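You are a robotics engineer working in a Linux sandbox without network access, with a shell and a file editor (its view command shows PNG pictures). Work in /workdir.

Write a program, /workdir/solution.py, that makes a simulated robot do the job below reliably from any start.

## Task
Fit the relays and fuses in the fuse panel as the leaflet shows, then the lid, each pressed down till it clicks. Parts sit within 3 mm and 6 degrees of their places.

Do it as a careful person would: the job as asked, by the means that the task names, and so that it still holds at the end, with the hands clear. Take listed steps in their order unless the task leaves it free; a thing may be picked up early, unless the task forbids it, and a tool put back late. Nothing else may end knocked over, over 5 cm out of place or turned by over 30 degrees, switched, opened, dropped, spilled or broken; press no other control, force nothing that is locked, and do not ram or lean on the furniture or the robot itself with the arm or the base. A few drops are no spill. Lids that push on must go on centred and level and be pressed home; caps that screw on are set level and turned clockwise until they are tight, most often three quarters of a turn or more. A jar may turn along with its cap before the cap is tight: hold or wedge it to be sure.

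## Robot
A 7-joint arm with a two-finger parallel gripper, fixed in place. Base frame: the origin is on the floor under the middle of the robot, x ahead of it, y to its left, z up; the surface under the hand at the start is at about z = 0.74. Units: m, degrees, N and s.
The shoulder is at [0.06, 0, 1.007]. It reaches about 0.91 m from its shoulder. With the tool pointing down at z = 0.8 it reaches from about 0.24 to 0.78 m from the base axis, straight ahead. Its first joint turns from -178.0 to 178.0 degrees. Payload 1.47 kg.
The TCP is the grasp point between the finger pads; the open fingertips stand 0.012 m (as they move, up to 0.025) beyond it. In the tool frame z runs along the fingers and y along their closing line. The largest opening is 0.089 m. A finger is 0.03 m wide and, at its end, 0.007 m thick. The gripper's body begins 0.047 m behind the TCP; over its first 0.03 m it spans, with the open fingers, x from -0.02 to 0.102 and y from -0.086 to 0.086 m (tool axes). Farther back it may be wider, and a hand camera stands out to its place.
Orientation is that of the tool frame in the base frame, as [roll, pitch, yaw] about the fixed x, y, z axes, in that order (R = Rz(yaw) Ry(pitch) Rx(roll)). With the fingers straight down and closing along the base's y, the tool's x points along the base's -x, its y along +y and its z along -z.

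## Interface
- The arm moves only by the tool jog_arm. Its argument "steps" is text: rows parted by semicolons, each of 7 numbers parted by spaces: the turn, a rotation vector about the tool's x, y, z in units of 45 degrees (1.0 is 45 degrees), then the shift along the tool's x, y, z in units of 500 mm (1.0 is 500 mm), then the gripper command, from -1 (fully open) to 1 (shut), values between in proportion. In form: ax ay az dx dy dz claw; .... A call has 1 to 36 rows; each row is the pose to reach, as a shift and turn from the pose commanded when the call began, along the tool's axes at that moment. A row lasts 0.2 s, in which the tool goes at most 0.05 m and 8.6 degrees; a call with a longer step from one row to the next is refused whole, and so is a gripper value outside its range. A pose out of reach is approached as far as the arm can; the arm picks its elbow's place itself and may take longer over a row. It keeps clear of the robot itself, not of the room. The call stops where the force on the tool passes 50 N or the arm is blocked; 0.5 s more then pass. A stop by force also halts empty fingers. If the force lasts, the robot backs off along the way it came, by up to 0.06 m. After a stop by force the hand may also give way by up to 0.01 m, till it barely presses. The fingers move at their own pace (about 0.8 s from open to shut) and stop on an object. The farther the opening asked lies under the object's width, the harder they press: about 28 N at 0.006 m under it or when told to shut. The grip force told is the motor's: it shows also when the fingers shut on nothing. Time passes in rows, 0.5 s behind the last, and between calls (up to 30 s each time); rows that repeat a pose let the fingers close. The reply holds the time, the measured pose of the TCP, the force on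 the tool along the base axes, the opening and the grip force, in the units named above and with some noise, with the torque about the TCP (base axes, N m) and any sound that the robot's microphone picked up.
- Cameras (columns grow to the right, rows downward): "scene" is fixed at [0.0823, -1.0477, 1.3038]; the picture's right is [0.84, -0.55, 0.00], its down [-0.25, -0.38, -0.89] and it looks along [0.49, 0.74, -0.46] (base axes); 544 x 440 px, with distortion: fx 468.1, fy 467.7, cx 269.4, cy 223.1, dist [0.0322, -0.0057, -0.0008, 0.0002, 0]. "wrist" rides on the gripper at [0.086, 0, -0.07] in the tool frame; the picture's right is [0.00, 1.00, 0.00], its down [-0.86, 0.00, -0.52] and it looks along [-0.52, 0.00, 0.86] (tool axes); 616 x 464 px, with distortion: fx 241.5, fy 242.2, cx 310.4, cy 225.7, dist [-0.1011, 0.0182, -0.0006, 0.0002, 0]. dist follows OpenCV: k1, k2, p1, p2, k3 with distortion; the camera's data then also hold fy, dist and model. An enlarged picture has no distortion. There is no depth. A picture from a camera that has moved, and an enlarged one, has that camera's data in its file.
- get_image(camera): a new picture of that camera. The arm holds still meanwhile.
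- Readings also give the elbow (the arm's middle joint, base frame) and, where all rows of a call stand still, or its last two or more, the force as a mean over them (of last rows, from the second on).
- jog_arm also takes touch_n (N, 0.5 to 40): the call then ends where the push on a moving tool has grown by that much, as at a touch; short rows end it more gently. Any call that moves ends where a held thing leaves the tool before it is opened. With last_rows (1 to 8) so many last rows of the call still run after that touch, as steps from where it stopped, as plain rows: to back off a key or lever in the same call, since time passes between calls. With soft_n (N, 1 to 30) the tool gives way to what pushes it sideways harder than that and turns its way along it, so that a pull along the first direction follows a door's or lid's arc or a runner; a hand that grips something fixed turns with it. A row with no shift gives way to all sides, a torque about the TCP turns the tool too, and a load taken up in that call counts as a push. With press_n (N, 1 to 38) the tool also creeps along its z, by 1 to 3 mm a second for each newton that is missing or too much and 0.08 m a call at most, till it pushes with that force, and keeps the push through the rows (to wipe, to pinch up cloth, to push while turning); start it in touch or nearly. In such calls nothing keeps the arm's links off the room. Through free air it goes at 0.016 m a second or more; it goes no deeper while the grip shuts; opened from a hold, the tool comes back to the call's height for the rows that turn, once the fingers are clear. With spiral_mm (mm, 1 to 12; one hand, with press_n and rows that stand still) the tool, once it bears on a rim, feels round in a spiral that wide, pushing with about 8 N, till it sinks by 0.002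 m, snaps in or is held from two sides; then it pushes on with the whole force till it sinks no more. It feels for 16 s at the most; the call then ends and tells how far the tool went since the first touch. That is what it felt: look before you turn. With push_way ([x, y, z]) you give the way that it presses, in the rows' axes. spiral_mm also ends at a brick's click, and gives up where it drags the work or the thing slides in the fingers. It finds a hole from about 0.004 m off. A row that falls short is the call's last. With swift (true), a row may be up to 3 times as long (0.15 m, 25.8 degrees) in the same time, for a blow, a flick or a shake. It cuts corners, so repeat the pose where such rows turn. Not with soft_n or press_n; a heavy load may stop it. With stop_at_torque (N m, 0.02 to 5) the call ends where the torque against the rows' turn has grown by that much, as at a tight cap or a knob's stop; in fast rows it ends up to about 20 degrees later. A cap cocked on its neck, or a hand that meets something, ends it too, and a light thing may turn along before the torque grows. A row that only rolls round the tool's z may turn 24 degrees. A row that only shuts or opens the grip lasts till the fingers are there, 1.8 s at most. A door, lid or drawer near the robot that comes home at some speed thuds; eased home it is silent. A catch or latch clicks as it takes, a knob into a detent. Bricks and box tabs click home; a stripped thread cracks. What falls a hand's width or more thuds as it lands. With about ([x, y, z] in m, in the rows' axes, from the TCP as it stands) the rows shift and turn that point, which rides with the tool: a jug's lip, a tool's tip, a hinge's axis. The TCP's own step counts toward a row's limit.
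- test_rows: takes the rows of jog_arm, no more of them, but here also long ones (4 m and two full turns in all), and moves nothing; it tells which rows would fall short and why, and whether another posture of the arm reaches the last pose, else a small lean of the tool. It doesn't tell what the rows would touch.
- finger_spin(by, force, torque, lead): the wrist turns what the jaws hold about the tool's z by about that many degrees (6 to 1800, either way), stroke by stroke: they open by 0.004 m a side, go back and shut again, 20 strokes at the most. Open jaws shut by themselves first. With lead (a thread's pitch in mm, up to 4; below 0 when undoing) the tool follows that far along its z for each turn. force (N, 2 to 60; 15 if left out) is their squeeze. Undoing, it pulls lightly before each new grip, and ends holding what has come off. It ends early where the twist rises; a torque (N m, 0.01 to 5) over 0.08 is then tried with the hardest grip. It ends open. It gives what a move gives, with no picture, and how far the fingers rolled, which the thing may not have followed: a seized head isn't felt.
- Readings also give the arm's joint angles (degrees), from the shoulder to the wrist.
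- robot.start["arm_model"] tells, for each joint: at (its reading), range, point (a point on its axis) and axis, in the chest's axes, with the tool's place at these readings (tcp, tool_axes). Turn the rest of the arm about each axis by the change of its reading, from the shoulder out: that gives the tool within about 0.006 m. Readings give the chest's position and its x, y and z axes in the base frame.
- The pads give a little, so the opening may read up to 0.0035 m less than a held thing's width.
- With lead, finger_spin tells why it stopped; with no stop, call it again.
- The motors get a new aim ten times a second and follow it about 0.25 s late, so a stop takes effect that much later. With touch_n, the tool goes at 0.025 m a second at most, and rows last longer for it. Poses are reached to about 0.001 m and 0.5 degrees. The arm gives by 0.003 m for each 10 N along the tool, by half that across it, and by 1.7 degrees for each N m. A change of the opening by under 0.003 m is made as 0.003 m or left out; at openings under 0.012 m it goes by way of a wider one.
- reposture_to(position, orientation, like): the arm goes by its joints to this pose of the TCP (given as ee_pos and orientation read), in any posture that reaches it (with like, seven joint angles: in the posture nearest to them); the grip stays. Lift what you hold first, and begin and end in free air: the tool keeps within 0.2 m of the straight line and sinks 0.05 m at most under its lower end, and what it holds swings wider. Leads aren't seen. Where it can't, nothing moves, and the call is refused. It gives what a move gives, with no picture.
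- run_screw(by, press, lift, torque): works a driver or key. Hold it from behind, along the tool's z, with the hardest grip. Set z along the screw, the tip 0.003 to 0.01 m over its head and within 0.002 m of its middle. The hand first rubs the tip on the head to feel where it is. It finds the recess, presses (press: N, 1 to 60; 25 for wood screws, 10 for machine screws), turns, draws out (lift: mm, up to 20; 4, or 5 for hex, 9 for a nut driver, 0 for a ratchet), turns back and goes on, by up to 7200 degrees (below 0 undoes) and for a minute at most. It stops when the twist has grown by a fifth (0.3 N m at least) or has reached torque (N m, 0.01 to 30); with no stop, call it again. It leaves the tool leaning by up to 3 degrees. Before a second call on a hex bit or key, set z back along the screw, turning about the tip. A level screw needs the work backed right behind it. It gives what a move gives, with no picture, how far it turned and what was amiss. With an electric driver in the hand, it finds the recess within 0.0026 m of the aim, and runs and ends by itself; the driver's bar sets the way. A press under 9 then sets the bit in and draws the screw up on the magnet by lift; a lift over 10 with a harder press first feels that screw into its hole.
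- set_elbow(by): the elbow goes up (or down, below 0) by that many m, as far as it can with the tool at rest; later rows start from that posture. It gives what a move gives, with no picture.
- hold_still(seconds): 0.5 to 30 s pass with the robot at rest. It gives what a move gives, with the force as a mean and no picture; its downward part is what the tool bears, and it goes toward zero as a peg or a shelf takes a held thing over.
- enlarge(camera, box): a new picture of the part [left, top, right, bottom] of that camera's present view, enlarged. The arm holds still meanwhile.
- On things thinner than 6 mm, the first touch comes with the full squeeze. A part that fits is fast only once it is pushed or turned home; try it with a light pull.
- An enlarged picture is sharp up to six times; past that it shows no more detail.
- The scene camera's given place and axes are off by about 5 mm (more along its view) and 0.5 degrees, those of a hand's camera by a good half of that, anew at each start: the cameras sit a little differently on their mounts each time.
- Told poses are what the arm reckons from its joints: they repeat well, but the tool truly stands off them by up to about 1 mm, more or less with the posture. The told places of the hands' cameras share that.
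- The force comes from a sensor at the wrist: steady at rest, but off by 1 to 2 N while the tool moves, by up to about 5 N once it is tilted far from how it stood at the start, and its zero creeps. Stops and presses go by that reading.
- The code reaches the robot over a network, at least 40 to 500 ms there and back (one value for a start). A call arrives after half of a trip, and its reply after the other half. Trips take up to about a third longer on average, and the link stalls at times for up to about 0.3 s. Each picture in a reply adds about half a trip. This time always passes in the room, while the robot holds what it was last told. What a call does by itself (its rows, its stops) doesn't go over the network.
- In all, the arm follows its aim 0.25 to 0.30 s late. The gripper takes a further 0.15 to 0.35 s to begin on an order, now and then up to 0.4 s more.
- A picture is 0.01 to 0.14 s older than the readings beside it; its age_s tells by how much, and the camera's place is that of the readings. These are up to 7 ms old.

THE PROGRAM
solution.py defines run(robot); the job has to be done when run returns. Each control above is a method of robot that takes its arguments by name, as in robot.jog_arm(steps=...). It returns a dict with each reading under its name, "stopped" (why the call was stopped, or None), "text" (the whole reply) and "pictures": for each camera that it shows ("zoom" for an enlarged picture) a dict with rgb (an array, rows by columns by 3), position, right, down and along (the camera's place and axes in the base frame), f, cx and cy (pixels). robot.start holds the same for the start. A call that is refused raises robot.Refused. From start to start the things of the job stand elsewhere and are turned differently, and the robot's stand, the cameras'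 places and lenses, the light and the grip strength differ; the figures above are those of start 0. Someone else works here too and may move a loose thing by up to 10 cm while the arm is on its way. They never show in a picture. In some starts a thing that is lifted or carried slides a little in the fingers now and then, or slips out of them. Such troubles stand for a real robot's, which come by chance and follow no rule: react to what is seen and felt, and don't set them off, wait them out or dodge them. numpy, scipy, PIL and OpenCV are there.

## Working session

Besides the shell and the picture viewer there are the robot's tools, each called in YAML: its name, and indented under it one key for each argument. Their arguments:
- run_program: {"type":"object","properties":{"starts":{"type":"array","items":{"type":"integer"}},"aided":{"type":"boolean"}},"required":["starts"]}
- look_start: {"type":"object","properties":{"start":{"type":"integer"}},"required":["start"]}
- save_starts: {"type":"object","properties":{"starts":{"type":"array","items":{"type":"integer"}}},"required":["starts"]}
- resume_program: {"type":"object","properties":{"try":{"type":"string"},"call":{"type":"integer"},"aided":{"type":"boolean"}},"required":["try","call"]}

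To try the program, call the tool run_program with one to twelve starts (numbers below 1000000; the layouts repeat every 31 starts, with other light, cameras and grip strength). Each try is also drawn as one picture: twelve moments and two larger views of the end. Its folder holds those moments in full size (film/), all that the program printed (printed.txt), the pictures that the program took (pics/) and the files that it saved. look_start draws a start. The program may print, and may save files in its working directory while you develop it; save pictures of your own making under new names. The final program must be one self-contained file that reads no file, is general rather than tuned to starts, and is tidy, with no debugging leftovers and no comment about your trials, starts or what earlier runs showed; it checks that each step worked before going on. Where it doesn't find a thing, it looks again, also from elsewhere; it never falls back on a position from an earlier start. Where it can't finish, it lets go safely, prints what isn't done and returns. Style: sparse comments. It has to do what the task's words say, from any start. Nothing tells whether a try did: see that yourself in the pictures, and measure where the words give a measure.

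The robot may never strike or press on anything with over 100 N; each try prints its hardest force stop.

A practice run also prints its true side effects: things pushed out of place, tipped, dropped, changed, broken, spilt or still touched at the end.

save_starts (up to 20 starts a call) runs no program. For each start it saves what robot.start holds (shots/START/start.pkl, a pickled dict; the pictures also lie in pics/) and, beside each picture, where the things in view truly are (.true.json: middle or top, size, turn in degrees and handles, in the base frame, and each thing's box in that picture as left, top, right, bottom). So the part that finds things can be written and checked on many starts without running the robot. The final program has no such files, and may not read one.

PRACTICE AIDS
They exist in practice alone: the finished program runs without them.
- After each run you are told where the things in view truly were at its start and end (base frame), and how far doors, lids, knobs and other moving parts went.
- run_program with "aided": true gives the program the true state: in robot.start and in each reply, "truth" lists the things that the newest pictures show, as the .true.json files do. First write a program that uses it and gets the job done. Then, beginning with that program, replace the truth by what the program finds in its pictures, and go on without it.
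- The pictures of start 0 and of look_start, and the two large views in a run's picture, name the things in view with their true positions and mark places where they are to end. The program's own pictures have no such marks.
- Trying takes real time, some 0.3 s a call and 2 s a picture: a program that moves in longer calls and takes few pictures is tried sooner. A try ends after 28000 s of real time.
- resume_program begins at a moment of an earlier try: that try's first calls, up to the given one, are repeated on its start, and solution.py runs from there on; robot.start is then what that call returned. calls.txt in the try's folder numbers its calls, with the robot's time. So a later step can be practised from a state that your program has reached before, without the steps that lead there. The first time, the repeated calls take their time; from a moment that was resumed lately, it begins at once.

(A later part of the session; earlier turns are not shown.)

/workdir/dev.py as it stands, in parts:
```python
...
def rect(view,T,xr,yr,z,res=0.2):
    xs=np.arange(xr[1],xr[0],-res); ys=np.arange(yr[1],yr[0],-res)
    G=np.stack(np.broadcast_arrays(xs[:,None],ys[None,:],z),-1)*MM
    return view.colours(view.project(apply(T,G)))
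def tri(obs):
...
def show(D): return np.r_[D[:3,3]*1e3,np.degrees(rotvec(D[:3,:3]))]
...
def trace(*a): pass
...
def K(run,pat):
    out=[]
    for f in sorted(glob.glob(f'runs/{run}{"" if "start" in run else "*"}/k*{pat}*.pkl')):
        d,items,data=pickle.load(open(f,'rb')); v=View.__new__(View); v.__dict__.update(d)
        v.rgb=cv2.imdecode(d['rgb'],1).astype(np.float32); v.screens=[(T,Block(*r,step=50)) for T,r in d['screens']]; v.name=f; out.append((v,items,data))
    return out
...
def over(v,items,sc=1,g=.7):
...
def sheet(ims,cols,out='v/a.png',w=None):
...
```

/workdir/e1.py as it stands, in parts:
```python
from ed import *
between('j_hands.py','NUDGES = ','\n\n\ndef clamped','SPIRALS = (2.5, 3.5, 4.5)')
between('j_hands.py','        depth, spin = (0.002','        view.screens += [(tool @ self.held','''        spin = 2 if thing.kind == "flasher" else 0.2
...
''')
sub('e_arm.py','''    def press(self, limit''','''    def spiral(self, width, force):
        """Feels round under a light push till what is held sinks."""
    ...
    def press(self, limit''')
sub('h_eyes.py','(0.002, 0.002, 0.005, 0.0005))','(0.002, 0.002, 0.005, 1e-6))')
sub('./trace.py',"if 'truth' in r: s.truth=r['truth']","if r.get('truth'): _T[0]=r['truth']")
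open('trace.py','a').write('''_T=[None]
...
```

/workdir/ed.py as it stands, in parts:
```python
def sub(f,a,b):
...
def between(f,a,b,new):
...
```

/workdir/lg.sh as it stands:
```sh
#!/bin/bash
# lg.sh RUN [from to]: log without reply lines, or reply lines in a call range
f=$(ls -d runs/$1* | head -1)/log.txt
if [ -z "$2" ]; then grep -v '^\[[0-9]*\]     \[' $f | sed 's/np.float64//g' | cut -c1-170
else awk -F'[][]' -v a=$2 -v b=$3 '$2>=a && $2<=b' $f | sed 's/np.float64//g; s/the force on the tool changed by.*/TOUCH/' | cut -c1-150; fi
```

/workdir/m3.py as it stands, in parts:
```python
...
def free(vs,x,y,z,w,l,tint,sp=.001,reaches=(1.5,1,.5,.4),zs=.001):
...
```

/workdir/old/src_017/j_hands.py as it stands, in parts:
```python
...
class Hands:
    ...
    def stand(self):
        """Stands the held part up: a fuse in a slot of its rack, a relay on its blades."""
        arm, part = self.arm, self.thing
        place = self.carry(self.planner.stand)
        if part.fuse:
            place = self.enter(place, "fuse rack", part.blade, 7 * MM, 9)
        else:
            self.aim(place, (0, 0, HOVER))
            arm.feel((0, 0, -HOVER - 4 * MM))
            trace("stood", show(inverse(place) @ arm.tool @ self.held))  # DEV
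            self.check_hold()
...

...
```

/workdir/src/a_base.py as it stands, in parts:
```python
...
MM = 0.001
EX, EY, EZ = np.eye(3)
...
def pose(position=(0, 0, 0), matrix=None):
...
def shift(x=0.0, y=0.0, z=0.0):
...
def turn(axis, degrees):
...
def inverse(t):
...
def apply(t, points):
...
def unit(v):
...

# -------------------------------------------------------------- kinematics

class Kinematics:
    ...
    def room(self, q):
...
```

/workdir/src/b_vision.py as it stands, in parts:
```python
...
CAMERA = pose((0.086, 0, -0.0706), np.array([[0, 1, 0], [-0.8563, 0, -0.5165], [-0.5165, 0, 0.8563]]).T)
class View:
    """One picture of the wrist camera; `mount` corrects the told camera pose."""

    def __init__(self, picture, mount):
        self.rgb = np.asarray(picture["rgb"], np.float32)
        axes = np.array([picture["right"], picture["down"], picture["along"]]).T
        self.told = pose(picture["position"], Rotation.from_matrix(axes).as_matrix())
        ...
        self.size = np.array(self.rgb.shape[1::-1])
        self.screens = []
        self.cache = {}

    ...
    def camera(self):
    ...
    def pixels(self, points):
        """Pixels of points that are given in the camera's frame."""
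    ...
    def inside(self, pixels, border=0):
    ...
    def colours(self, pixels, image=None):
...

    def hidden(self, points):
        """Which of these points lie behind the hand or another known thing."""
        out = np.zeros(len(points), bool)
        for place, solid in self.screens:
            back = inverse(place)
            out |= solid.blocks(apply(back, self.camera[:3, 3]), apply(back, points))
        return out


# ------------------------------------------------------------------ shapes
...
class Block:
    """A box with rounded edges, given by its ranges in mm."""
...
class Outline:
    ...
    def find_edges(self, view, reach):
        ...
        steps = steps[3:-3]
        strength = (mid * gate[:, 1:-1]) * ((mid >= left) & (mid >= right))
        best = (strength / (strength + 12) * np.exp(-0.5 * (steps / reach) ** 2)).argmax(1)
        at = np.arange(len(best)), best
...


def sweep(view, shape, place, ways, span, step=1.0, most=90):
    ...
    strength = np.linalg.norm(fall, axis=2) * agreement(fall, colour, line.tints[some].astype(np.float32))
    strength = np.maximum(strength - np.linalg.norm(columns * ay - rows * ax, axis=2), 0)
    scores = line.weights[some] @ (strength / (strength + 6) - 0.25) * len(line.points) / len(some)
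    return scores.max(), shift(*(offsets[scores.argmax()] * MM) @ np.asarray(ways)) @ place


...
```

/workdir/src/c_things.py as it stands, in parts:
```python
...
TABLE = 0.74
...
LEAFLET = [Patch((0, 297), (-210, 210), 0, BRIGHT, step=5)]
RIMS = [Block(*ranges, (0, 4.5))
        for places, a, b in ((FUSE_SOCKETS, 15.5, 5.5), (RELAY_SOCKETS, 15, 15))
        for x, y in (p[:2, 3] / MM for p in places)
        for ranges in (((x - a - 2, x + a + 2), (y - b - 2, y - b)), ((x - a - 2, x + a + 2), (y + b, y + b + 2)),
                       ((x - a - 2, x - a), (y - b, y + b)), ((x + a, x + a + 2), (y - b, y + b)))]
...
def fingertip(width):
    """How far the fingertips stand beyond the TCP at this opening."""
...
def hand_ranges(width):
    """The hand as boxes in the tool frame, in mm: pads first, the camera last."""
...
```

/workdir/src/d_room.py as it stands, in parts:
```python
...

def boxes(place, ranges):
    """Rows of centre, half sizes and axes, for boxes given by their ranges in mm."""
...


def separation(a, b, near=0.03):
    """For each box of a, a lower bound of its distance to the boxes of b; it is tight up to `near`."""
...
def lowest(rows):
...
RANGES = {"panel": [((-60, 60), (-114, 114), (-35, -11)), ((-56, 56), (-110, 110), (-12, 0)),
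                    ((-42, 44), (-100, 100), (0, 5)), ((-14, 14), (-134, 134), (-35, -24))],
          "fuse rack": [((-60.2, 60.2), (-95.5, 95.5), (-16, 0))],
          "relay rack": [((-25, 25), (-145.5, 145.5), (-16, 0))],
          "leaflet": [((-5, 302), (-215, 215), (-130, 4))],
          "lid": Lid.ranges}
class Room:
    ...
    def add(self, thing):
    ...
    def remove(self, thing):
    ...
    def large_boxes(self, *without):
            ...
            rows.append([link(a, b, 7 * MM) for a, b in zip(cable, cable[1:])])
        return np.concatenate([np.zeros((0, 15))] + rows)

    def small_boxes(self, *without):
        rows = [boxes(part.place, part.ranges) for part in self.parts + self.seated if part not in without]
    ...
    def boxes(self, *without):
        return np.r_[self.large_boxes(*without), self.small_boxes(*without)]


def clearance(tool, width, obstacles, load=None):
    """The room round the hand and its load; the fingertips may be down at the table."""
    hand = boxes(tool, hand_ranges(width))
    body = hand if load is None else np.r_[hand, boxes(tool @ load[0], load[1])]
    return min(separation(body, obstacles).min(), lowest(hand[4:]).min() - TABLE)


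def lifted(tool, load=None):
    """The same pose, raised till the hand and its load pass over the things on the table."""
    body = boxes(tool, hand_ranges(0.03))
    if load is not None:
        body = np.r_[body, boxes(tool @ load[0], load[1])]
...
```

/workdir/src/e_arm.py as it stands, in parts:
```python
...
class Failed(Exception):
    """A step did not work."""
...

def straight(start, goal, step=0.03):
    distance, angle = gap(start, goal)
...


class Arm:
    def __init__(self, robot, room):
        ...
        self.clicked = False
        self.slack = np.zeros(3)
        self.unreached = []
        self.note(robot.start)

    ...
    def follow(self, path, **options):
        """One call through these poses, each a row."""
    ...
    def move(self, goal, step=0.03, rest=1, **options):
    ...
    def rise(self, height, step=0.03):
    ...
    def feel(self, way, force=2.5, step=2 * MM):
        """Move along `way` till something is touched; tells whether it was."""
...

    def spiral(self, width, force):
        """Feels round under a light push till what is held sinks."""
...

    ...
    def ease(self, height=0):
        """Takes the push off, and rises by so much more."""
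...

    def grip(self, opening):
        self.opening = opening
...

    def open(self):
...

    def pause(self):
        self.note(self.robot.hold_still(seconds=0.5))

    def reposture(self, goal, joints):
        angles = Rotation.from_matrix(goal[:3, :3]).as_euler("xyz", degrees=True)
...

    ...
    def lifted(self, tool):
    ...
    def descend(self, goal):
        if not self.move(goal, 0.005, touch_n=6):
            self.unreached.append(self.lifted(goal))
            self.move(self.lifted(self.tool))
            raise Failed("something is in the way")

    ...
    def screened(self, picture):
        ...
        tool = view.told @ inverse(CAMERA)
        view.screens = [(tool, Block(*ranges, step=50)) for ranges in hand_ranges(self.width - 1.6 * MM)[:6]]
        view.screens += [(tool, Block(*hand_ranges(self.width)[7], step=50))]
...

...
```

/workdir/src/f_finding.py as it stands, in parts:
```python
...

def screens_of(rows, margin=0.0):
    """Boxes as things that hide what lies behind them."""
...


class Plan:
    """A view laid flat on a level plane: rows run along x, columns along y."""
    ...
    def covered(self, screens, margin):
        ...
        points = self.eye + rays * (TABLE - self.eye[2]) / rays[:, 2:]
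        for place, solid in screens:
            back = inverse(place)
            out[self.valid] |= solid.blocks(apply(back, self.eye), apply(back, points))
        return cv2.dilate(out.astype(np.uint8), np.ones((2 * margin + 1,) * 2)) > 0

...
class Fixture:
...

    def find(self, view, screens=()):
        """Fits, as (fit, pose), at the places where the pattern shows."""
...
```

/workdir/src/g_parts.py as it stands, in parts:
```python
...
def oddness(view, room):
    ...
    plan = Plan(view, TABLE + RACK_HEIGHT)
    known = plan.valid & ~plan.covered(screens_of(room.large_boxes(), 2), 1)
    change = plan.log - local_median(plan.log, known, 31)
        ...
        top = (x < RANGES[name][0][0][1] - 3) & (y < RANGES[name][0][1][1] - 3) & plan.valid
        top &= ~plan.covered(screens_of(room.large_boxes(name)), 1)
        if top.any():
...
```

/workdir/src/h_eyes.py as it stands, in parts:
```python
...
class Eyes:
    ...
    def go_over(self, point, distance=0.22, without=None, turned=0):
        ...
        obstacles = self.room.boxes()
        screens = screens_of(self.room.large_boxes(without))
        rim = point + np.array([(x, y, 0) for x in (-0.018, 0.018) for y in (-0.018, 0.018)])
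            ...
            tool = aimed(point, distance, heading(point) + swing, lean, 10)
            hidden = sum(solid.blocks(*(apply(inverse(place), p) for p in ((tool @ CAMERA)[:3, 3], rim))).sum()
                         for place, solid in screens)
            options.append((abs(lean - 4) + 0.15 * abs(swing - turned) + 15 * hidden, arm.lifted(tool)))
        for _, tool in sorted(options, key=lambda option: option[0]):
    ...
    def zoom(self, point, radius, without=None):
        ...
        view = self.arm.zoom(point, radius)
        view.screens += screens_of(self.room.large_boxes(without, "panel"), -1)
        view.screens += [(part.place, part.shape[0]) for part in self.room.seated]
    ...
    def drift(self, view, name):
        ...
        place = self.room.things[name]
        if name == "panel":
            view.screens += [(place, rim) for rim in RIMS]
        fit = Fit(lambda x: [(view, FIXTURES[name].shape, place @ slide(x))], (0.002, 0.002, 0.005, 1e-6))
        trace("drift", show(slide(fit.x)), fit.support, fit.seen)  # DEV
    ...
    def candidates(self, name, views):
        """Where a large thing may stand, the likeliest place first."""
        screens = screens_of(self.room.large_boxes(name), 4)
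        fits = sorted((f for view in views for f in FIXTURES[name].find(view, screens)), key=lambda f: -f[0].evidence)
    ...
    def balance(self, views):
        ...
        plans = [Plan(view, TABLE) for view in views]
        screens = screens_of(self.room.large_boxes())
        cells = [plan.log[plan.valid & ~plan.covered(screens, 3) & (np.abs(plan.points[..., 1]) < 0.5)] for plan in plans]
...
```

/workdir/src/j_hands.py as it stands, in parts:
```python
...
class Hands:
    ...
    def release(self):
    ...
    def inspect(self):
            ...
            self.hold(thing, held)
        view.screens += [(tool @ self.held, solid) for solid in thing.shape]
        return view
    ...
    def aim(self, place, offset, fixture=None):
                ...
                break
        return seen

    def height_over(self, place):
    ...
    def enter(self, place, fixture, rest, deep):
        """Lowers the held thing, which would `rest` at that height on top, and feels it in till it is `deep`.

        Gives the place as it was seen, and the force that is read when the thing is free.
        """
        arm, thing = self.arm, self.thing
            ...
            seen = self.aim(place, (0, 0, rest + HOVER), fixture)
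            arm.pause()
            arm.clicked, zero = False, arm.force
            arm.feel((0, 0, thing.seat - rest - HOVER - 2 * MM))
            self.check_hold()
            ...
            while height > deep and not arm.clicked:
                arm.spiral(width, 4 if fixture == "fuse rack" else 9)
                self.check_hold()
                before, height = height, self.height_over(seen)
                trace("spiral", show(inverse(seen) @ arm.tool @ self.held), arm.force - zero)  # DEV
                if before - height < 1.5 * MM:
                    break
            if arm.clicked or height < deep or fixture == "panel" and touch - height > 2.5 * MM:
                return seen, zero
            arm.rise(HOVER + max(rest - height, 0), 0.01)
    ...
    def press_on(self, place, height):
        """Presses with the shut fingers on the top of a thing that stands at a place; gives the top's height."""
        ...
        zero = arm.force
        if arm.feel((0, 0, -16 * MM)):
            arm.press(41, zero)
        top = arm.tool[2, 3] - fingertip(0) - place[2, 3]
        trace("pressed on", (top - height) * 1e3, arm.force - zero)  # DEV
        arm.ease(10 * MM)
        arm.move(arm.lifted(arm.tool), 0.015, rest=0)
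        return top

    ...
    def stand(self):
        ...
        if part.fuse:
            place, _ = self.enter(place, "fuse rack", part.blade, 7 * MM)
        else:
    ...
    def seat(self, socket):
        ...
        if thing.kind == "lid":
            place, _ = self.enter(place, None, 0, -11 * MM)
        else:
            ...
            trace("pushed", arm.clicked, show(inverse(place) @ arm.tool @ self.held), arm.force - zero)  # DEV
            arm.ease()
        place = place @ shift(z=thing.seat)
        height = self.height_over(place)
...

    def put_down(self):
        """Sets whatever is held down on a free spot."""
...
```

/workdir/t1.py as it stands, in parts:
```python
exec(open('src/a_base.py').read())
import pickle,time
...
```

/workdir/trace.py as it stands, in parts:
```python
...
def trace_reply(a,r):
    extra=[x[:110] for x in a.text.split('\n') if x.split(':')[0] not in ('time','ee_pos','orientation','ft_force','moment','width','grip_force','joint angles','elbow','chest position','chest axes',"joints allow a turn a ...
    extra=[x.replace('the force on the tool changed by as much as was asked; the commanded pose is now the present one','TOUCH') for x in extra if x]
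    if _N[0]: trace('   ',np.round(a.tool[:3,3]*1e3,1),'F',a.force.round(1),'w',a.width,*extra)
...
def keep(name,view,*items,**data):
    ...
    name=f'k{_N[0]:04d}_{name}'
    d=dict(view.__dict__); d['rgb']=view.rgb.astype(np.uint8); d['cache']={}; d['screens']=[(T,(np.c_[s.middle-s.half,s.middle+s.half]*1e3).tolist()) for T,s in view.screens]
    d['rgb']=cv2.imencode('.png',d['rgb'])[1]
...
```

```bash
cd /workdir && sed -i "s/^    extra=\[x.replace/    extra=[x[:60] for x in extra if 'stops so far' not in x]\n    extra=[x.replace/; s/'the force on the tool changed by as much as was asked; the commanded pose is now the present one'/'the force on the tool changed by as much as '/" trace.py; ./lg.sh 022_start3 755 773 | sed 's/stops so far.*//' | cut -c1-90; ./lg.sh 022_start1 | awk -F'[][]' '($2>=505 && $2<=524) || ($2>=748 && $2<=800) || ($2>=884 && $2<=912) || ($2>=1030 && $2<=1042)' | grep -v -E "travel|drift|inspect" | sed 's/dtyp.*//' | cut -c1-150
```

```text
[755]     [581.6 -43.3 811.4] F [-4.7 -1.9  6.7] w 0.0289
[756]     [581.4 -43.3 811.3] F [ 0.4 -0.4 -0.1] w 0.0367
[757]     [582.6 -41.7 854.2] F [ 0.  -0.5 -0.5] w 0.0367
[758]     [582.2 -41.3 857.3] F [ 0.  -0.4 -0.4] w 0
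[759]     [579.9 -44.2 857.3] F [ 0.3 -0.4 -0.3] w 0
[759] travel 2 drift 12.3 [  6.7  17.5 -12.3 114.1   5.   48.7  81.7]
[760]     [580.5 -43.  833.4] F [ 0.3 -0.3 -0.4] w 0
[761]     [580.6 -43.1 833.6] F [ 0.2 -0.2 -0.4] w 0
[762]     [581.1 -43.3 824.2] F [-0.2 -0.1  0.6] w 0 stopped in row 8: TOUCH
[763]     [581.1 -43.2 824.1] F [-0.3 -1.   3. ] w 0
[764]     [581.  -43.2 824.1] F [-0.4 -0.6  5.7] w 0
[765]     [581.  -43.3 824. ] F [-2.5 -0.4  9.5] w 0
[766]     [581.  -43.4 824. ] F [-3.7  0.3 14.2] w 0
[767]     [580.9 -43.4 824. ] F [-4.5 -0.4 17.4] w 0
[768]     [580.9 -43.4 823.9] F [-4.9  0.2 20.2] w 0
[769]     [580.8 -43.4 823.9] F [-4.   0.1 22.5] w 0
[770]     [580.7 -43.4 823.9] F [-6.   0.2 26.2] w 0
[771]     [580.6 -43.4 823.8] F [-4.9 -0.1 28.5] w 0
[772]     [579.6 -43.1 820.4] F [ 0.3 -0.2 -0.1] w 0 heard: snap 
[772] pressed on -1.52 [0.08 0.05 0.25]
[773]     [580.3 -43.2 830.4] F [ 0.1 -0.3 -0.3] w 0 
[506] pushed True [-0.99  0.16 -0.01  0.28 -0.42  0.05] [-4.56 -1.43 14.06]
[509] seat yellow fuse True -0.206
[509] PLAN yellow lay [495.73 -23.39 744.9   76.07  57.67  57.62] grip [506.32 -26.35 765.3  178.33 -24.48  -0.  ] 0.029 0.043
[512] recheck yellow fuse 0.983 68.9 [ 0.27  0.16 -0.13  0.07 -0.05  0.01] (('yellow', np.True_), array([48.7 ,  0.78,  1.21,  1.  ], 
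[516] floor -0.51
[518] took yellow fuse 20.8 0.1 [-0.49 -0.67 -0.35  0.09 -0.13 -0.08]
[520] TROUBLE the yellow fuse was not gripped
[523] examine [506.27 -26.07 745.03] None [(-22, 'black', (0.14), 1), (-23, 'black', (0.13), 1), (-35, 'white', (0.17), 0)] [218.1    0.03   0.99   1.
[748] floor -0.458
[750] took orange fuse 28.9 22 [-0.26  0.28  0.55 -0.3   0.01 -0.25]
[753] TROUBLE the orange fuse has slipped out
[758] examine [448.12 343.6  790.  ] None [(-14, 'white', (0.2), 1), (-14, 'white', (0.19), 1), (-15, 'white', (0.19), 1)] [216.16   0.09   1.1    1.0
[760] examine [448.12 343.6  790.  ] None [(-15, 'white', (0.21), 1), (-16, 'white', (0.17), 1), (-17, 'white', (0.18), 1)] [215.81   0.08   1.13   1.
[776] confirm lid 0.814 58.4 [ 720.54 -324.8   739.75    0.      0.     39.64]
[778] examine [ 744. -237.  756.] None [(-20, 'flasher', (0.21), 0), (-23, 'black', (0.28), 0), (-24, 'flasher', (0.26), 0)] [10.26  0.03  0.7   1.59]
[781] examine [378. 411. 756.] None [(-18, 'flasher', (0.32), 0), (-24, 'black', (0.22), -1), (-25, 'black', (0.28), 0)] [220.6    0.06   1.05   1.52]
[784] examine [672. -39. 756.] None [(-9, 'black', (0.31), 0), (-16, 'black', (0.27), 0), (-20, 'flasher', (0.27), 0)] [343.95   0.     0.43   1.01]
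[786] examine [672. -78. 756.] None [(9, 'black', (0.51), 1), (9, 'black', (0.51), 1), (-5, 'flasher', (0.34), 0)] [49.94  0.14  0.29  0.79]
[790] examine [ 213. -507.  756.] None [(-24, 'black', (0.26), 0), (-25, 'black', (0.23), 0), (-25, 'orange', (0.19), 0)] [33.64  0.23  0.94  1.02]
[795] examine [216. 519. 756.] None [(-18, 'black', (0.32), 0), (-26, 'white', (0.22), 0), (-27, 'black', (0.25), 0)] [23.16  0.04  0.97  1.1 ]
[800] examine [ 372. -705.  756.] None [(-1, 'blue', (0.38), -1), (-1, 'black', (0.38), 1), (-1, 'black', (0.38), 1)] [205.71   0.31   0.55   1.08]
[885] pushed True [ 0.06 -0.34 -0.03 -0.23  3.07 -0.04] [-0.99  0.2  14.95]
[888] seat orange fuse True -0.145
[888] TROUBLE no orange fuse is to be seen
[906] confirm lid 0.809 57.7 [ 720.42 -324.84  739.65    0.      0.     39.59]
[910] examine [348. 411. 756.] [339.26 403.56 744.72  29.38 110.62 110.5 ] [(70, 'orange', (0.99), 0), (70, 'orange', (0.99), 0), (70, 'orange', (0.99
[910] PLAN orange stand [339.26 403.56 744.72  29.38 110.62 110.5 ] grip [349.71 421.86 769.15 143.55  83.3  -29.21] 0.029 0.043
[912] recheck orange fuse 0.982 62.6 [-0.1   0.2  -0.19  0.05  0.06 -0.01] (('orange', np.True_), array([21.79,  0.74,  0.98,  1.04], 
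[1032] floor -0.535
[1034] took blue fuse 28.9 21.4 [ 0.69 -0.52  0.23 -0.13  0.25  0.43]
[1039] aim [-0.77  0.06 87.92  0.27  0.11 -0.04]
[1041] TROUBLE something is in the way
```

```bash
cd /workdir && ./lg.sh 022_start1 1034 1046 | grep -v inspect | cut -c1-120; ./lg.sh 017_start0 852 860 | cut -c1-150; ./lg.sh 022_start1 750 756 | cut -c1-120; cat > t13.py <<'EOF'
from dev import *
import sys
run=sys.argv[1]; a,b=map(int,sys.argv[2:4]); pat=sys.argv[4]
ims=[over(v,it,1) for v,it,d in K(run,pat) if a<=int(v.name.split('/k')[1][:4])<=b]
sheet(ims,int(sys.argv[5]) if len(sys.argv)>5 else 3,w=min(1850,616*len(ims)))
EOF
python3 t13.py 022_start1 756 777 ''
```

```text
[1034]     [402.3 313.2 768.8] F [ 1.3 -0.9 -0. ] w 0.0289
[1034] took blue fuse 28.9 21.4 [ 0.69 -0.52  0.23 -0.13  0.25  0.43]
[1035]     [402.3 312.6 787.2] F [ 1.2 -0.9 -0.4] w 0.0289
[1036]     [401.9 312.9 861.3] F [ 1.3 -1.1 -0.5] w 0.0289
[1037]     [550.2 283.2 865.8] F [1.6 0.3 0.5] w 0.0289
[1037] travel 21 drift 29.2 [ -21.7   32.3   36.6  117.    71.1   50.7 -136.4]
[1038]     [549.8 282.9 866.1] F [1.3 0.1 0. ] w 0.0289
[1039] drift [-0.57 -0.04 -0.    0.    0.    0.15] 0.993 161
[1039] aim [-0.77  0.06 87.92  0.27  0.11 -0.04]
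[1040]     [549.3 283.3 793.4] F [ 1.7 -0.2  0.8] w 0.02 stopped in row 16: the held thing left the tool; the commanded 
[1041]     [549.5 283.2 866.5] F [1.4 0.  0.6] w 0.02
[1041] TROUBLE something is in the way
[1042]     [549.6 283.2 866.5] F [1.4 0.  0.5] w 0.0281
[1043]     [549.7 283.3 886.3] F [ 1.6 -0.2  0.5] w 0.0281
[1044]     [549.8 283.3 886.1] F [ 1.4 -0.2  0.3] w 0.0888
[1045]     [535.2 298.5 924.1] F [ 1.  -0.8 -0.1] w 0.0888
[1045] travel 17 drift 7.76 [ 39.2  16.7  -7.8 104.1   2.6  55.4   1.2]
[1046] examine [549.54 306.65 790.  ] [550.57 306.6  756.02  -0.18  -0.07  -0.05] [(28, 'blue', (0.95), 1), (28, 'blue',
[1046] PLAN blue seat [550.57 306.6  756.02  -0.18  -0.07  -0.05] grip [ 550.57  306.6   789.32  127.22 -127.34   -0.  ]
[852]     [548.9 204.7 877.8] F [-0.7  0.  -0.6] w 0.0289
[853]     [579.3 -57.9 877.5] F [-0.8  0.1 -1. ] w 0.0289
[853] travel 9 drift 28.2 [ 19.8  17.5 -28.2 112.5  10.5  52.4  76.7]
[854]     [579.1 -57.4 877.8] F [-1.1  0.  -0.9] w 0.0289
[855] inspect [((0.84), 33), ((0.85), 33), ((0.77), 37)] [ 0.39  3.09  2.35 25.7  -0.02 -0.  ]
[855] drift [ 0.15 -0.18  0.23  0.    0.    0.  ] 0.988 186
[855] aim [ 0.99  2.84 71.74 25.75 -0.02  0.02]
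[856]     [580.8 -68.1 820.1] F [-0.8 -0.1 -0.6] w 0.0289
[857] inspect [((0.56), 11), ((0.53), 9), ((0.67), 18), ((0.66), 17)] [  0.32  -3.78  -0.8  -24.94  -0.03   0.05]
[857] drift [0.5  0.   0.53 0.   0.   0.13] 0.98 142
[857] aim [ -0.3   -3.83  14.79 -24.99   0.06  -0.08]
[858]     [580.7 -53.4 823.7] F [-0.4  1.6 -1. ] w 0.0289 stopped in row 5: TOUCH
[859]     [580.9 -53.1 877.3] F [-0.8  0.1 -1. ] w 0.0289
[859] TROUBLE something is in the way
[860]     [426.2 250.4 877.6] F [-0.6  0.1 -0.7] w 0.0289
[860] travel 18 drift 19.2 [ 15.2   2.   19.2 130.6  -0.7  47.5  34.8]
[750]     [402.6 310.8 768.8] F [ 0.7 -0.2  0.3] w 0.0289
[750] took orange fuse 28.9 22 [-0.26  0.28  0.55 -0.3   0.01 -0.25]
[751]     [402.5 310.7 787.2] F [ 0.5 -0.6  0.1] w 0.0289
[752]     [401.9 309.9 861.2] F [ 0.4 -0.3 -0.1] w 0.0289
[753]     [457.5 325.8 872.5] F [ 0.7 -0.5  0.8] w 0.0213 heard: thud stopped in row 14: the held thing left the tool; t
[753] TROUBLE the orange fuse has slipped out
[754]     [457.6 325.6 872.3] F [ 0.8 -0.4  0.7] w 0.0292
[755]     [457.5 325.4 892.9] F [0.5 0.  0.5] w 0.0292
[756]     [457.7 325.4 892.8] F [ 0.9 -0.1  0.7] w 0.0883
```

View /workdir/v/a.png

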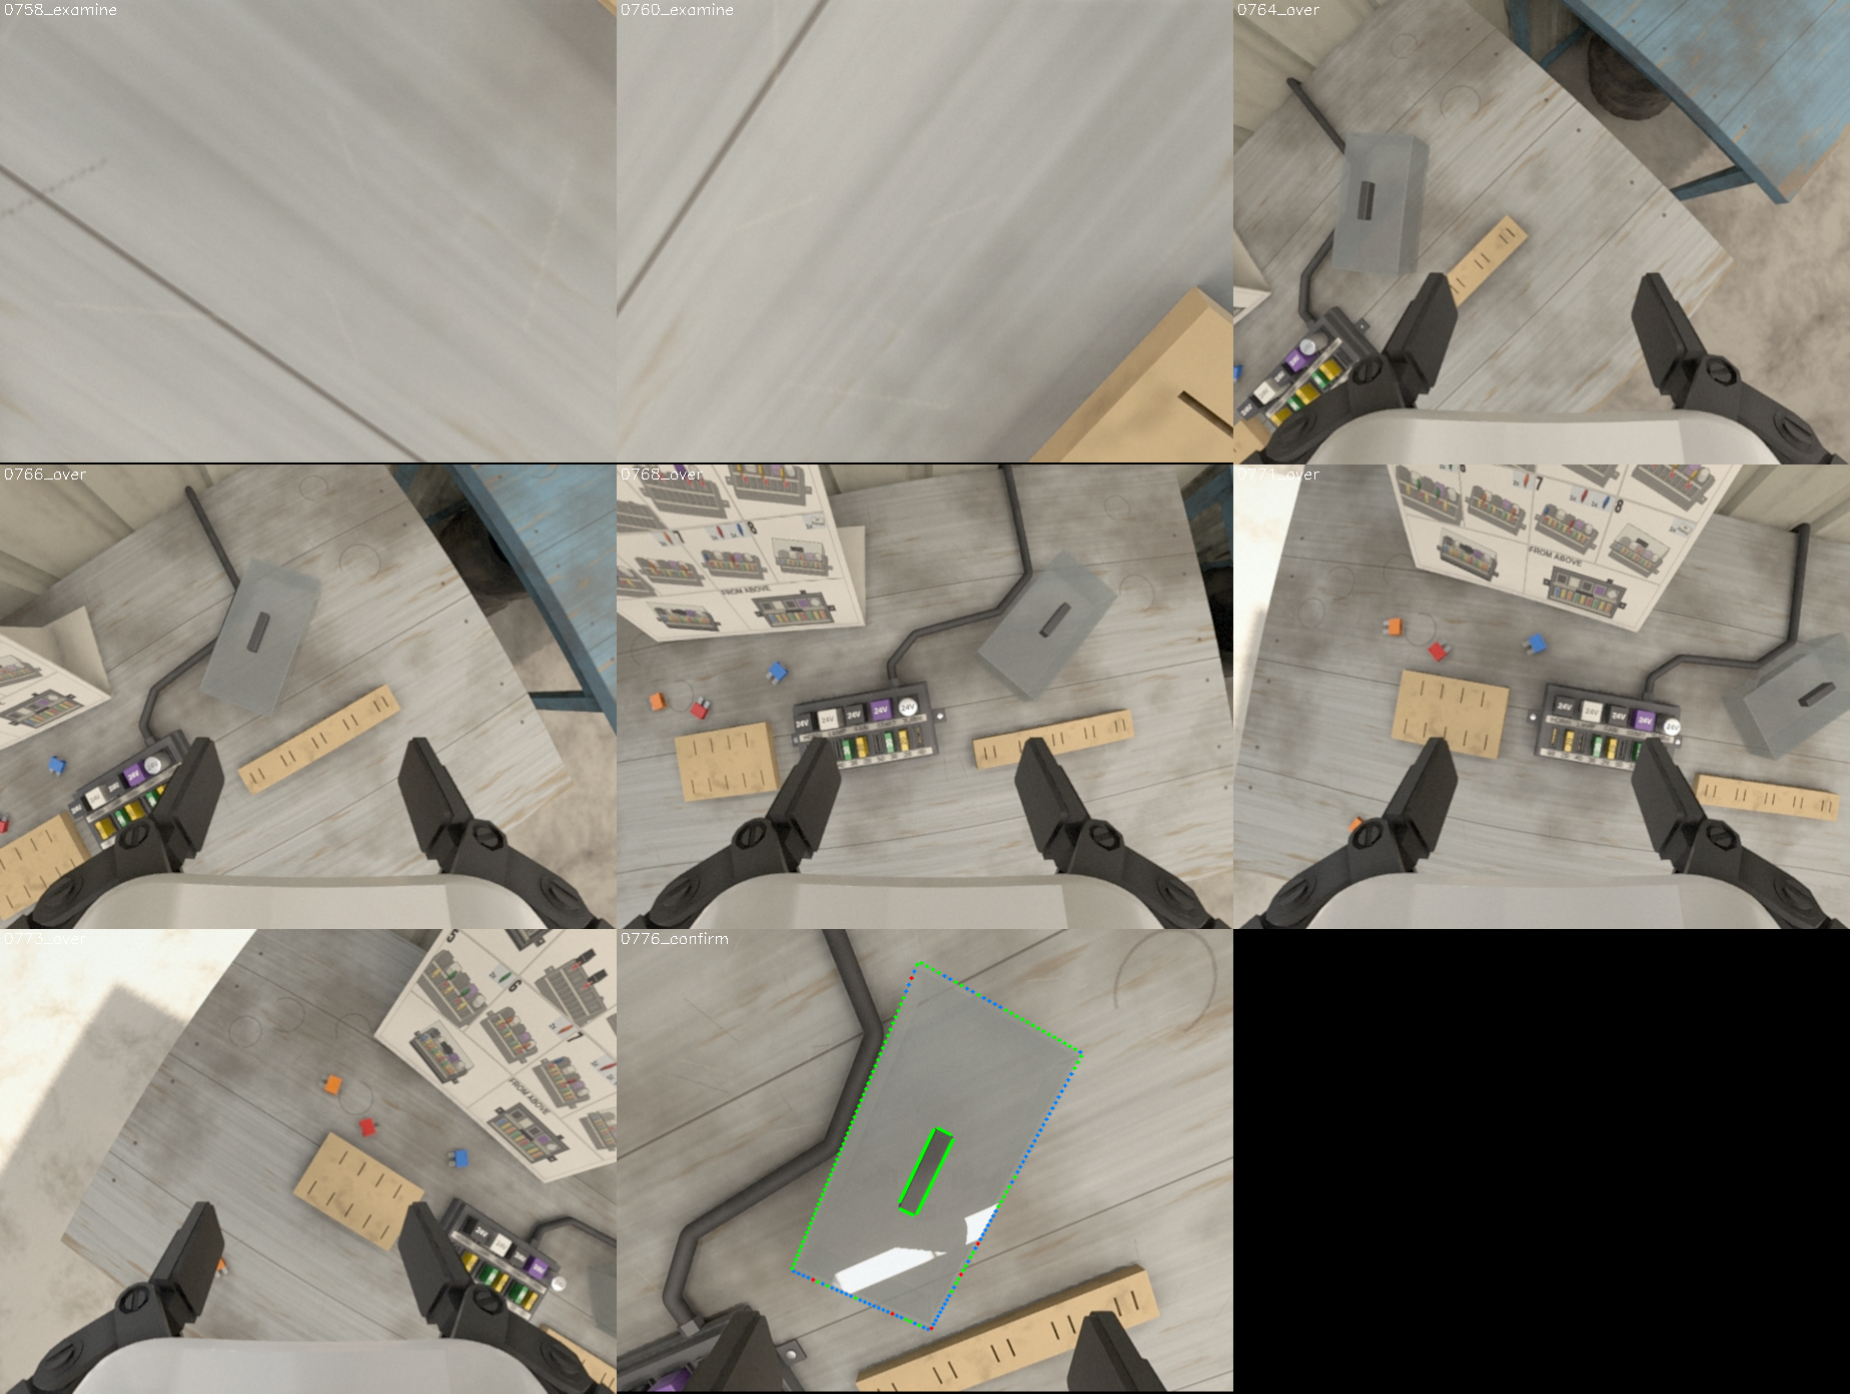

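```bash
cd /workdir && cat > solution.py <<'EOF'
import numpy as np
from scipy.spatial.transform import Rotation
def run(robot):
    s=robot.start
    rows=lambda n:';'.join([f'0 0 0 0 0 0 1']*n)
    def p(r): print(r['ee_pos'],r['orientation'],r['mean force'] if 'mean force' in r else r['ft_force'],r['moment'],r['stopped'],[l for l in r['text'].split('\n') if 'heard' in l])
    for n in (10,16,22,26,30,34,38):
        r=robot.jog_arm(steps=rows(10),press_n=n,soft_n=1); p(r)
        if 'snap' in r['text']: break
    p(robot.jog_arm(steps='0 0 0 0 0 -0.01 1;0 0 0 0 0 -0.02 1'))
    p(robot.jog_arm(steps='0 0 0 0 0 -0.01 1;0 0 0 0 0 -0.02 1'))
EOF
```

```text
(no output)
```

resume_program:
  try: "022_start4"
  call: 316

```text
start 4: the program ran to its end; ended at 721 s after 7 calls; force stops 0; side effects: fb relay3 is still touched; picture: runs/023_start4/film.png
truly, at the start (base frame, m): blue sixty amp fuse middle [0.449, 0.09, 0.744], turned -64.0 degrees; yellow twenty amp fuse middle [0.669, 0.447, 0.744], turned -172.0 degrees; orange forty amp fuse middle [0.74, 0.285, 0.744], turned 5.0 degrees; green thirty amp fuse middle [0.499, -0.01, 0.744], turned 65.0 degrees; yellow twenty amp fuse middle [0.701, 0.175, 0.744], turned 90.0 degrees; red fifty amp fuse middle [0.401, 0.268, 0.744], turned 78.0 degrees; green thirty amp fuse middle [0.551, 0.467, 0.744], turned 108.0 degrees; yellow twenty amp fuse middle [0.511, 0.181, 0.744], turned -157.0 degrees; orange forty amp fuse middle [0.6, 0.202, 0.747], turned 98.0 degrees; black relay middle [0.612, -0.531, 0.754], turned -175.0 degrees; white relay middle [0.378, -0.339, 0.754], turned 91.0 degrees; black relay middle [0.678, -0.126, 0.754], turned 47.0 degrees; purple relay middle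 [0.429, -0.265, 0.754], turned 159.0 degrees; flasher relay middle [0.47, -0.092, 0.754], turned 175.0 degrees; panel lid middle [0.658, -0.323, 0.777], turned 87.0 degrees
truly, at the end (base frame, m): blue sixty amp fuse middle [0.449, 0.09, 0.744], turned -64.0 degrees; yellow twenty amp fuse middle [0.669, 0.447, 0.744], turned -172.0 degrees; orange forty amp fuse middle [0.74, 0.285, 0.744], turned 5.0 degrees; green thirty amp fuse middle [0.499, -0.01, 0.744], turned 65.0 degrees; yellow twenty amp fuse middle [0.701, 0.175, 0.744], turned 90.0 degrees; red fifty amp fuse middle [0.401, 0.268, 0.744], turned 78.0 degrees; green thirty amp fuse middle [0.551, 0.467, 0.744], turned 108.0 degrees; yellow twenty amp fuse middle [0.511, 0.181, 0.744], turned -157.0 degrees; orange forty amp fuse middle [0.6, 0.202, 0.747], turned 98.0 degrees; black relay middle [0.632, 0.05, 0.782], turned -90.0 degrees; white relay middle [0.378, -0.339, 0.754], turned 91.0 degrees; black relay middle [0.632, 0.132, 0.782], turned 90.0 degrees; purple relay middle [0.632, 0.009, 0.782], turned 90.0 degrees; flasher relay middle [0.632, -0.032, 0.785], turned 90.0 degrees; panel lid middle [0.658, -0.323, 0.777], turned 87.0 degrees; leaflet middle [0.892, 0.027, 0.873], turned -81.0 degrees
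[0.6321, 0.0095, 0.8294] [-179.6, 0.0, -90.4] [-2.87, -0.05, 9.04] [-0.07, -0.14, 0.0] None []
[0.6319, 0.0098, 0.8294] [-179.4, -0.4, -90.4] [-2.58, -0.3, 15.06] [-0.02, -0.13, -0.01] None []
[0.6316, 0.0098, 0.8293] [-179.0, -0.4, -90.4] [-2.51, 0.14, 21.21] [-0.03, -0.13, -0.02] None []
[0.6312, 0.0099, 0.8291] [-178.7, -0.4, -90.4] [-2.25, 0.2, 25.45] [0.0, -0.17, -0.02] None []
[0.6307, 0.0093, 0.8253] [-178.5, -0.1, -90.5] [-2.38, 0.13, 28.04] [0.07, -0.13, -0.05] None ['heard: snap']
[0.6303, 0.0095, 0.8255] [-178.7, -0.1, -90.6] [6.8, 0.0, 13.2] [0.1, -0.37, -0.07] None []
[0.6241, 0.0097, 0.8253] [-179.8, -0.1, -90.5] [0.5, 0.3, 3.7] [0.03, -0.25, -0.02] None []
```

```bash
cd /workdir
cat > e2.py <<'EOF'
from ed import *
# screens as rows of boxes
sub('a_base.py','''        self.screens = []
''','''        self.screens = NO_BOXES
        self.heed = None
''')
sub('a_base.py','''    """One picture of the wrist camera; `mount` corrects the told camera pose."""
''','''    """One picture of the wrist camera; `mount` corrects the told camera pose.

    `screens` are boxes that hide what lies behind them; `heed` may tell how much each pixel's edges count.
    """
''')
between('a_base.py','    def hidden(self',None,'''    def hidden(self, points):
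        return behind(self.screens, self.camera[:3, 3], points)

    def screen(self, *rows):
        self.screens = np.concatenate([self.screens, *rows])

    def heeded(self, pixels):
        return 1.0 if self.heed is None else self.colours(pixels, self.heed)
''')
s=open('src/d_room.py').read(); i=s.index('def boxes('); j=s.index('CABLE = ')
moved=s[i:j]; open('src/d_room.py','w').write(s[:i].rstrip('\n')+'\n'+s[j:])
sub('a_base.py','''# -------------------------------------------------------------- kinematics''','''NO_BOXES = np.zeros((0, 15))


'''+moved+'''def grown(rows, margin):
    return np.c_[rows[:, :3], np.maximum(rows[:, 3:6] + margin, 1e-5), rows[:, 6:]]


def behind(rows, eye, points):
    """Which points these boxes hide from an eye."""
    if not len(points):
        return np.zeros(0, bool)
    rays = points - eye
    way = unit(rays.mean(0))
    spread = np.linalg.norm(np.cross(rays, way), axis=1).max()
    rows = rows[np.linalg.norm(np.cross(rows[:, :3] - eye, way), axis=1) < spread + np.linalg.norm(rows[:, 3:6], axis=1)]
    axes, half = rows[:, 6:].reshape(-1, 3, 3), rows[:, 3:6, None]
    middle, rays = axes @ (rows[:, :3] - eye)[:, :, None], axes @ rays.T
    rays[np.abs(rays) < 1e-9] = 1e-9
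    t1, t2 = (middle - half) / rays, (middle + half) / rays
    near, far = np.minimum(t1, t2).max(1), np.maximum(t1, t2).min(1)
    return ((near < far) & (near < 1 - 1e-3) & (far > 0)).any(0)


# -------------------------------------------------------------- kinematics''')
sub('b_vision.py','''        strength = (mid * gate[:, 1:-1]) * ((mid >= left) & (mid >= right))
''','''        strength = (mid * gate[:, 1:-1]) * ((mid >= left) & (mid >= right)) * view.heeded(line[:, 3:-3])
''')
sub('b_vision.py','''rows * ax, axis=2), 0)
''','''rows * ax, axis=2), 0) * view.heeded(spots)
''')
sub('c_things.py','RIMS = [Block(*ranges, (0, 4.5))','RIMS = [(*ranges, (0, 4.5))')
sub('d_room.py','''        return np.concatenate([np.zeros((0, 15))] + rows)

    def small''','''        return np.concatenate([NO_BOXES] + rows)

    def small''')
sub('d_room.py','np.concatenate([np.zeros((0, 15))] + rows)','np.concatenate([NO_BOXES] + rows)')
sub('d_room.py','''        return np.r_[self.large_boxes(*without), self.small_boxes(*without)]
''','''        return np.r_[self.large_boxes(*without), self.small_boxes(*without)]

    def over(self, name, point, margin=0.0):
        """Whether a point lies over the panel, a rack or the lid."""
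        (_, x), (_, y), _ = RANGES[name][0]
        return name in self.things and bool(
            np.all(np.abs(apply(inverse(self.things[name]), point)[:2]) < np.array([x, y]) * MM + margin))

    def holds(self, part):
        """Whether there is room for a part's body at its pose."""
        body = grown(boxes(part.place, part.ranges[:1]), -3 * MM)
        solid = [boxes(self.things["panel"], RANGES["panel"][:2]), self.large_boxes("panel"), self.small_boxes(part)]
        return lowest(body)[0] > TABLE - MM and separation(body, np.concatenate(solid))[0] > 0
''')
between('e_arm.py','        view.screens = [(tool, Block','        return view','''        view.screen(boxes(tool, hand_ranges(self.width - 1.6 * MM)[:6] + hand_ranges(self.width)[7:8]))
''')
between('f_finding.py','def screens_of','class Plan','')
between('f_finding.py','        for place, solid in screens:','        return cv2.dilate(out','''        for row in screens:
            out[self.valid] |= behind(row[None], self.eye, points)
''')
sub('f_finding.py','def find(self, view, screens=()):','def find(self, view, screens):')
sub('g_parts.py','screens_of(room.large_boxes(), 2)','grown(room.large_boxes(), 2 * MM)')
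sub('g_parts.py','screens_of(room.large_boxes(name))','room.large_boxes(name)')
sub('h_eyes.py','screens = screens_of(self.room.large_boxes(without))','screens = self.room.large_boxes(without)')
between('h_eyes.py','            hidden = sum(solid','            options.append','''            hidden = behind(screens, (tool @ CAMERA)[:3, 3], rim).sum()
''')
between('h_eyes.py','        view.screens += screens_of(self.room.large_boxes(without, "panel")','        return view','''        view.screen(grown(self.room.large_boxes(without, "panel"), -MM),
                    *(boxes(part.place, part.ranges) for part in self.room.seated))
        if "panel" in self.room.things:
            panel = self.room.things["panel"]
            view.screen(grown(boxes(panel, RANGES["panel"][:2]), -MM), boxes(panel, RIMS))
''')
sub('h_eyes.py','''        if name == "panel":
            view.screens += [(place, rim) for rim in RIMS]
''','')
sub('h_eyes.py','screens_of(self.room.large_boxes(name), 4)','grown(self.room.large_boxes(name), 4 * MM)')
sub('h_eyes.py','screens = screens_of(self.room.large_boxes())','screens = self.room.large_boxes()')
sub('j_hands.py','view.screens += [(tool @ self.held, solid) for solid in thing.shape]','view.screen(boxes(tool @ self.held, thing.ranges))')
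sub('./trace.py'," d['screens']=[(T,(np.c_[s.middle-s.half,s.middle+s.half]*1e3).tolist()) for T,s in view.screens]","")
sub('./dev.py',"v.screens=[(T,Block(*r,step=50)) for T,r in d['screens']];","v.screens=d['screens'] if isinstance(d['screens'],np.ndarray) else np.concatenate([boxes(T,[r]) for T,r in d['screens']]); v.heed=d.get('heed');")

# pressing
between('e_arm.py','    def spiral(','    def grip(','''    def bear(self, force, rows, **options):
        """Pushes straight down with a force."""
        self.follow([self.tool] * rows, press_n=force, push_way=(-self.tool[2, :3]).tolist(), **options)

    def press(self, forces):
        """Pushes harder and harder, giving way sideways, till a click; then takes the push off."""
        for force in forces:
            if self.clicked:
                break
            self.bear(min(force, 38), 10, soft_n=1)
            if force > 38 and not self.clicked:
                self.rise((38 - force) * 0.7 * MM, MM)
            if self.stopped:
                break
        self.bear(2, 16, soft_n=1)

''')
sub('e_arm.py','''        self.slack = np.zeros(3)
''','')
sub('e_arm.py','''        if not self.move(goal, 0.005, touch_n=6):
            self.unreached''','''        if not self.move(goal, 0.005, touch_n=6):
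            if self.load and not self.gripping:
                raise Failed(self.stopped)
            self.unreached''')
sub('j_hands.py','arm.spiral(width, 4 if fixture == "fuse rack" else 9)','arm.bear(4 if fixture == "fuse rack" else 9, 3, spiral_mm=width)')
sub('j_hands.py','''        Gives the place as it was seen, and the force that is read when the thing is free.
''','''        Gives the place as it was seen.
''')
sub('j_hands.py','''            arm.pause()
            arm.clicked, zero = False, arm.force
''','''            arm.clicked = False
''')
sub('j_hands.py','self.held), arm.force - zero)  # DEV\n                if before','self.held), arm.force)  # DEV\n                if before')
sub('j_hands.py','return seen, zero','return seen')
sub('j_hands.py','place, _ = self.enter(place, "fuse rack"','place = self.enter(place, "fuse rack"')
between('j_hands.py','        arm.pause()\n        zero','        return top','''        if arm.feel((0, 0, -16 * MM)):
            arm.press((12, 18, 24, 28, 32, 35, 38, 45))
        top = arm.tool[2, 3] - fingertip(0) - place[2, 3]
        trace("pressed on", (top - height) * 1e3, arm.force)  # DEV
        arm.rise(8 * MM, 4 * MM)
        arm.move(arm.lifted(arm.tool), 0.015, rest=0)
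''')
between('j_hands.py','            place, _ = self.enter(place, None','    def put_down','''            place = self.enter(place, None, 0, -11 * MM)
        else:
            place = self.enter(place, "panel", thing.blade, 4.5 * MM)
            arm.press((14, 19, 23, 26))
            trace("pushed", arm.clicked, show(inverse(place) @ arm.tool @ self.held), arm.force)  # DEV
        place = place @ shift(z=thing.seat)
        height = self.height_over(place)
        self.release()
        for _ in range(2):
            if not arm.clicked or height > 1.5 * MM:
                height = self.press_on(place, thing.height) - thing.height
        trace("seat", thing.name, arm.clicked, height * 1e3)  # DEV
        thing.place = place
        if not arm.clicked or height > 1.5 * MM:
            thing.place = place @ shift(z=height + 1.5 * MM)
            self.room.remove(thing)
            self.room.add(thing)
            raise Proud(f"the {thing.name} did not click")

''')
sub('e_arm.py','''def straight(''','''class Proud(Failed):
    """A thing went in, but not home."""


def straight(''')
between('e_arm.py','    def pause(','    def reposture','')
sub('z_job.py','        arm.ease()\n','')
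EOF
python3 e2.py && grep -n "screens_of\|\.ease\|pause\|slack\|mean force" src/*.py; cat > t14.py <<'EOF'
from dev import *
out=[]
for run in ('022_start1','022_start2'):
    log=[l for l in open(f'runs/{run}/log.txt') if 'mount' in l][0]; x=np.array(log.split('panel [')[1].strip(' ]\n').split(),float)
    P_=shift(*x[:3]*MM)@turn(EZ,x[5]); acc=[]
    for v,it,d in K(run,'over')[:16]:
        xs=np.arange(.5,-.55,-.002); ys=np.arange(.9,-.9,-.002)
        G=apply(P_,np.stack(np.broadcast_arrays(xs[:,None],ys[None],-.035),-1)); seen=apply(inverse(v.camera),G); px=v.pixels(seen)
        ok=v.inside(px,2)&(seen[...,2]>.55*np.linalg.norm(seen,axis=2))&~v.hidden(G.reshape(-1,3)).reshape(G.shape[:2])
        acc.append(np.where(ok[...,None],v.colours(px),np.nan))
    im=np.nan_to_num(np.nanmedian(acc,axis=0)).astype(np.uint8)[...,::-1].copy()
    for t in range(-5,6): cv2.putText(im,f'{t/10}',(0,int((.5-t/10)/.002)+4),0,.4,(0,0,255),1)
    for t in range(-8,9,2): cv2.putText(im,f'|{t/10}',(int((.9-t/10)/.002),12),0,.4,(0,0,255),1)
    out.append(im)
sheet(out,2)
EOF
python3 t14.py 2>/dev/null
```

```text
Traceback (most recent call last):
  File "/workdir/e2.py", line 3, in <module>
    sub('a_base.py','''        self.screens = []
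    ~~~^^^^^^^^^^^^^^^^^^^^^^^^^^^^^^^^^^^^^^^^^
  File "/workdir/ed.py", line 3, in sub
    s=open(f).read(); assert s.count(a)==1,(f,a,s.count(a)); open(f,'w').write(s.replace(a,b))
                             ^^^^^^^^^^^^^
AssertionError: ('src/a_base.py', '        self.screens = []\n', 0)
```

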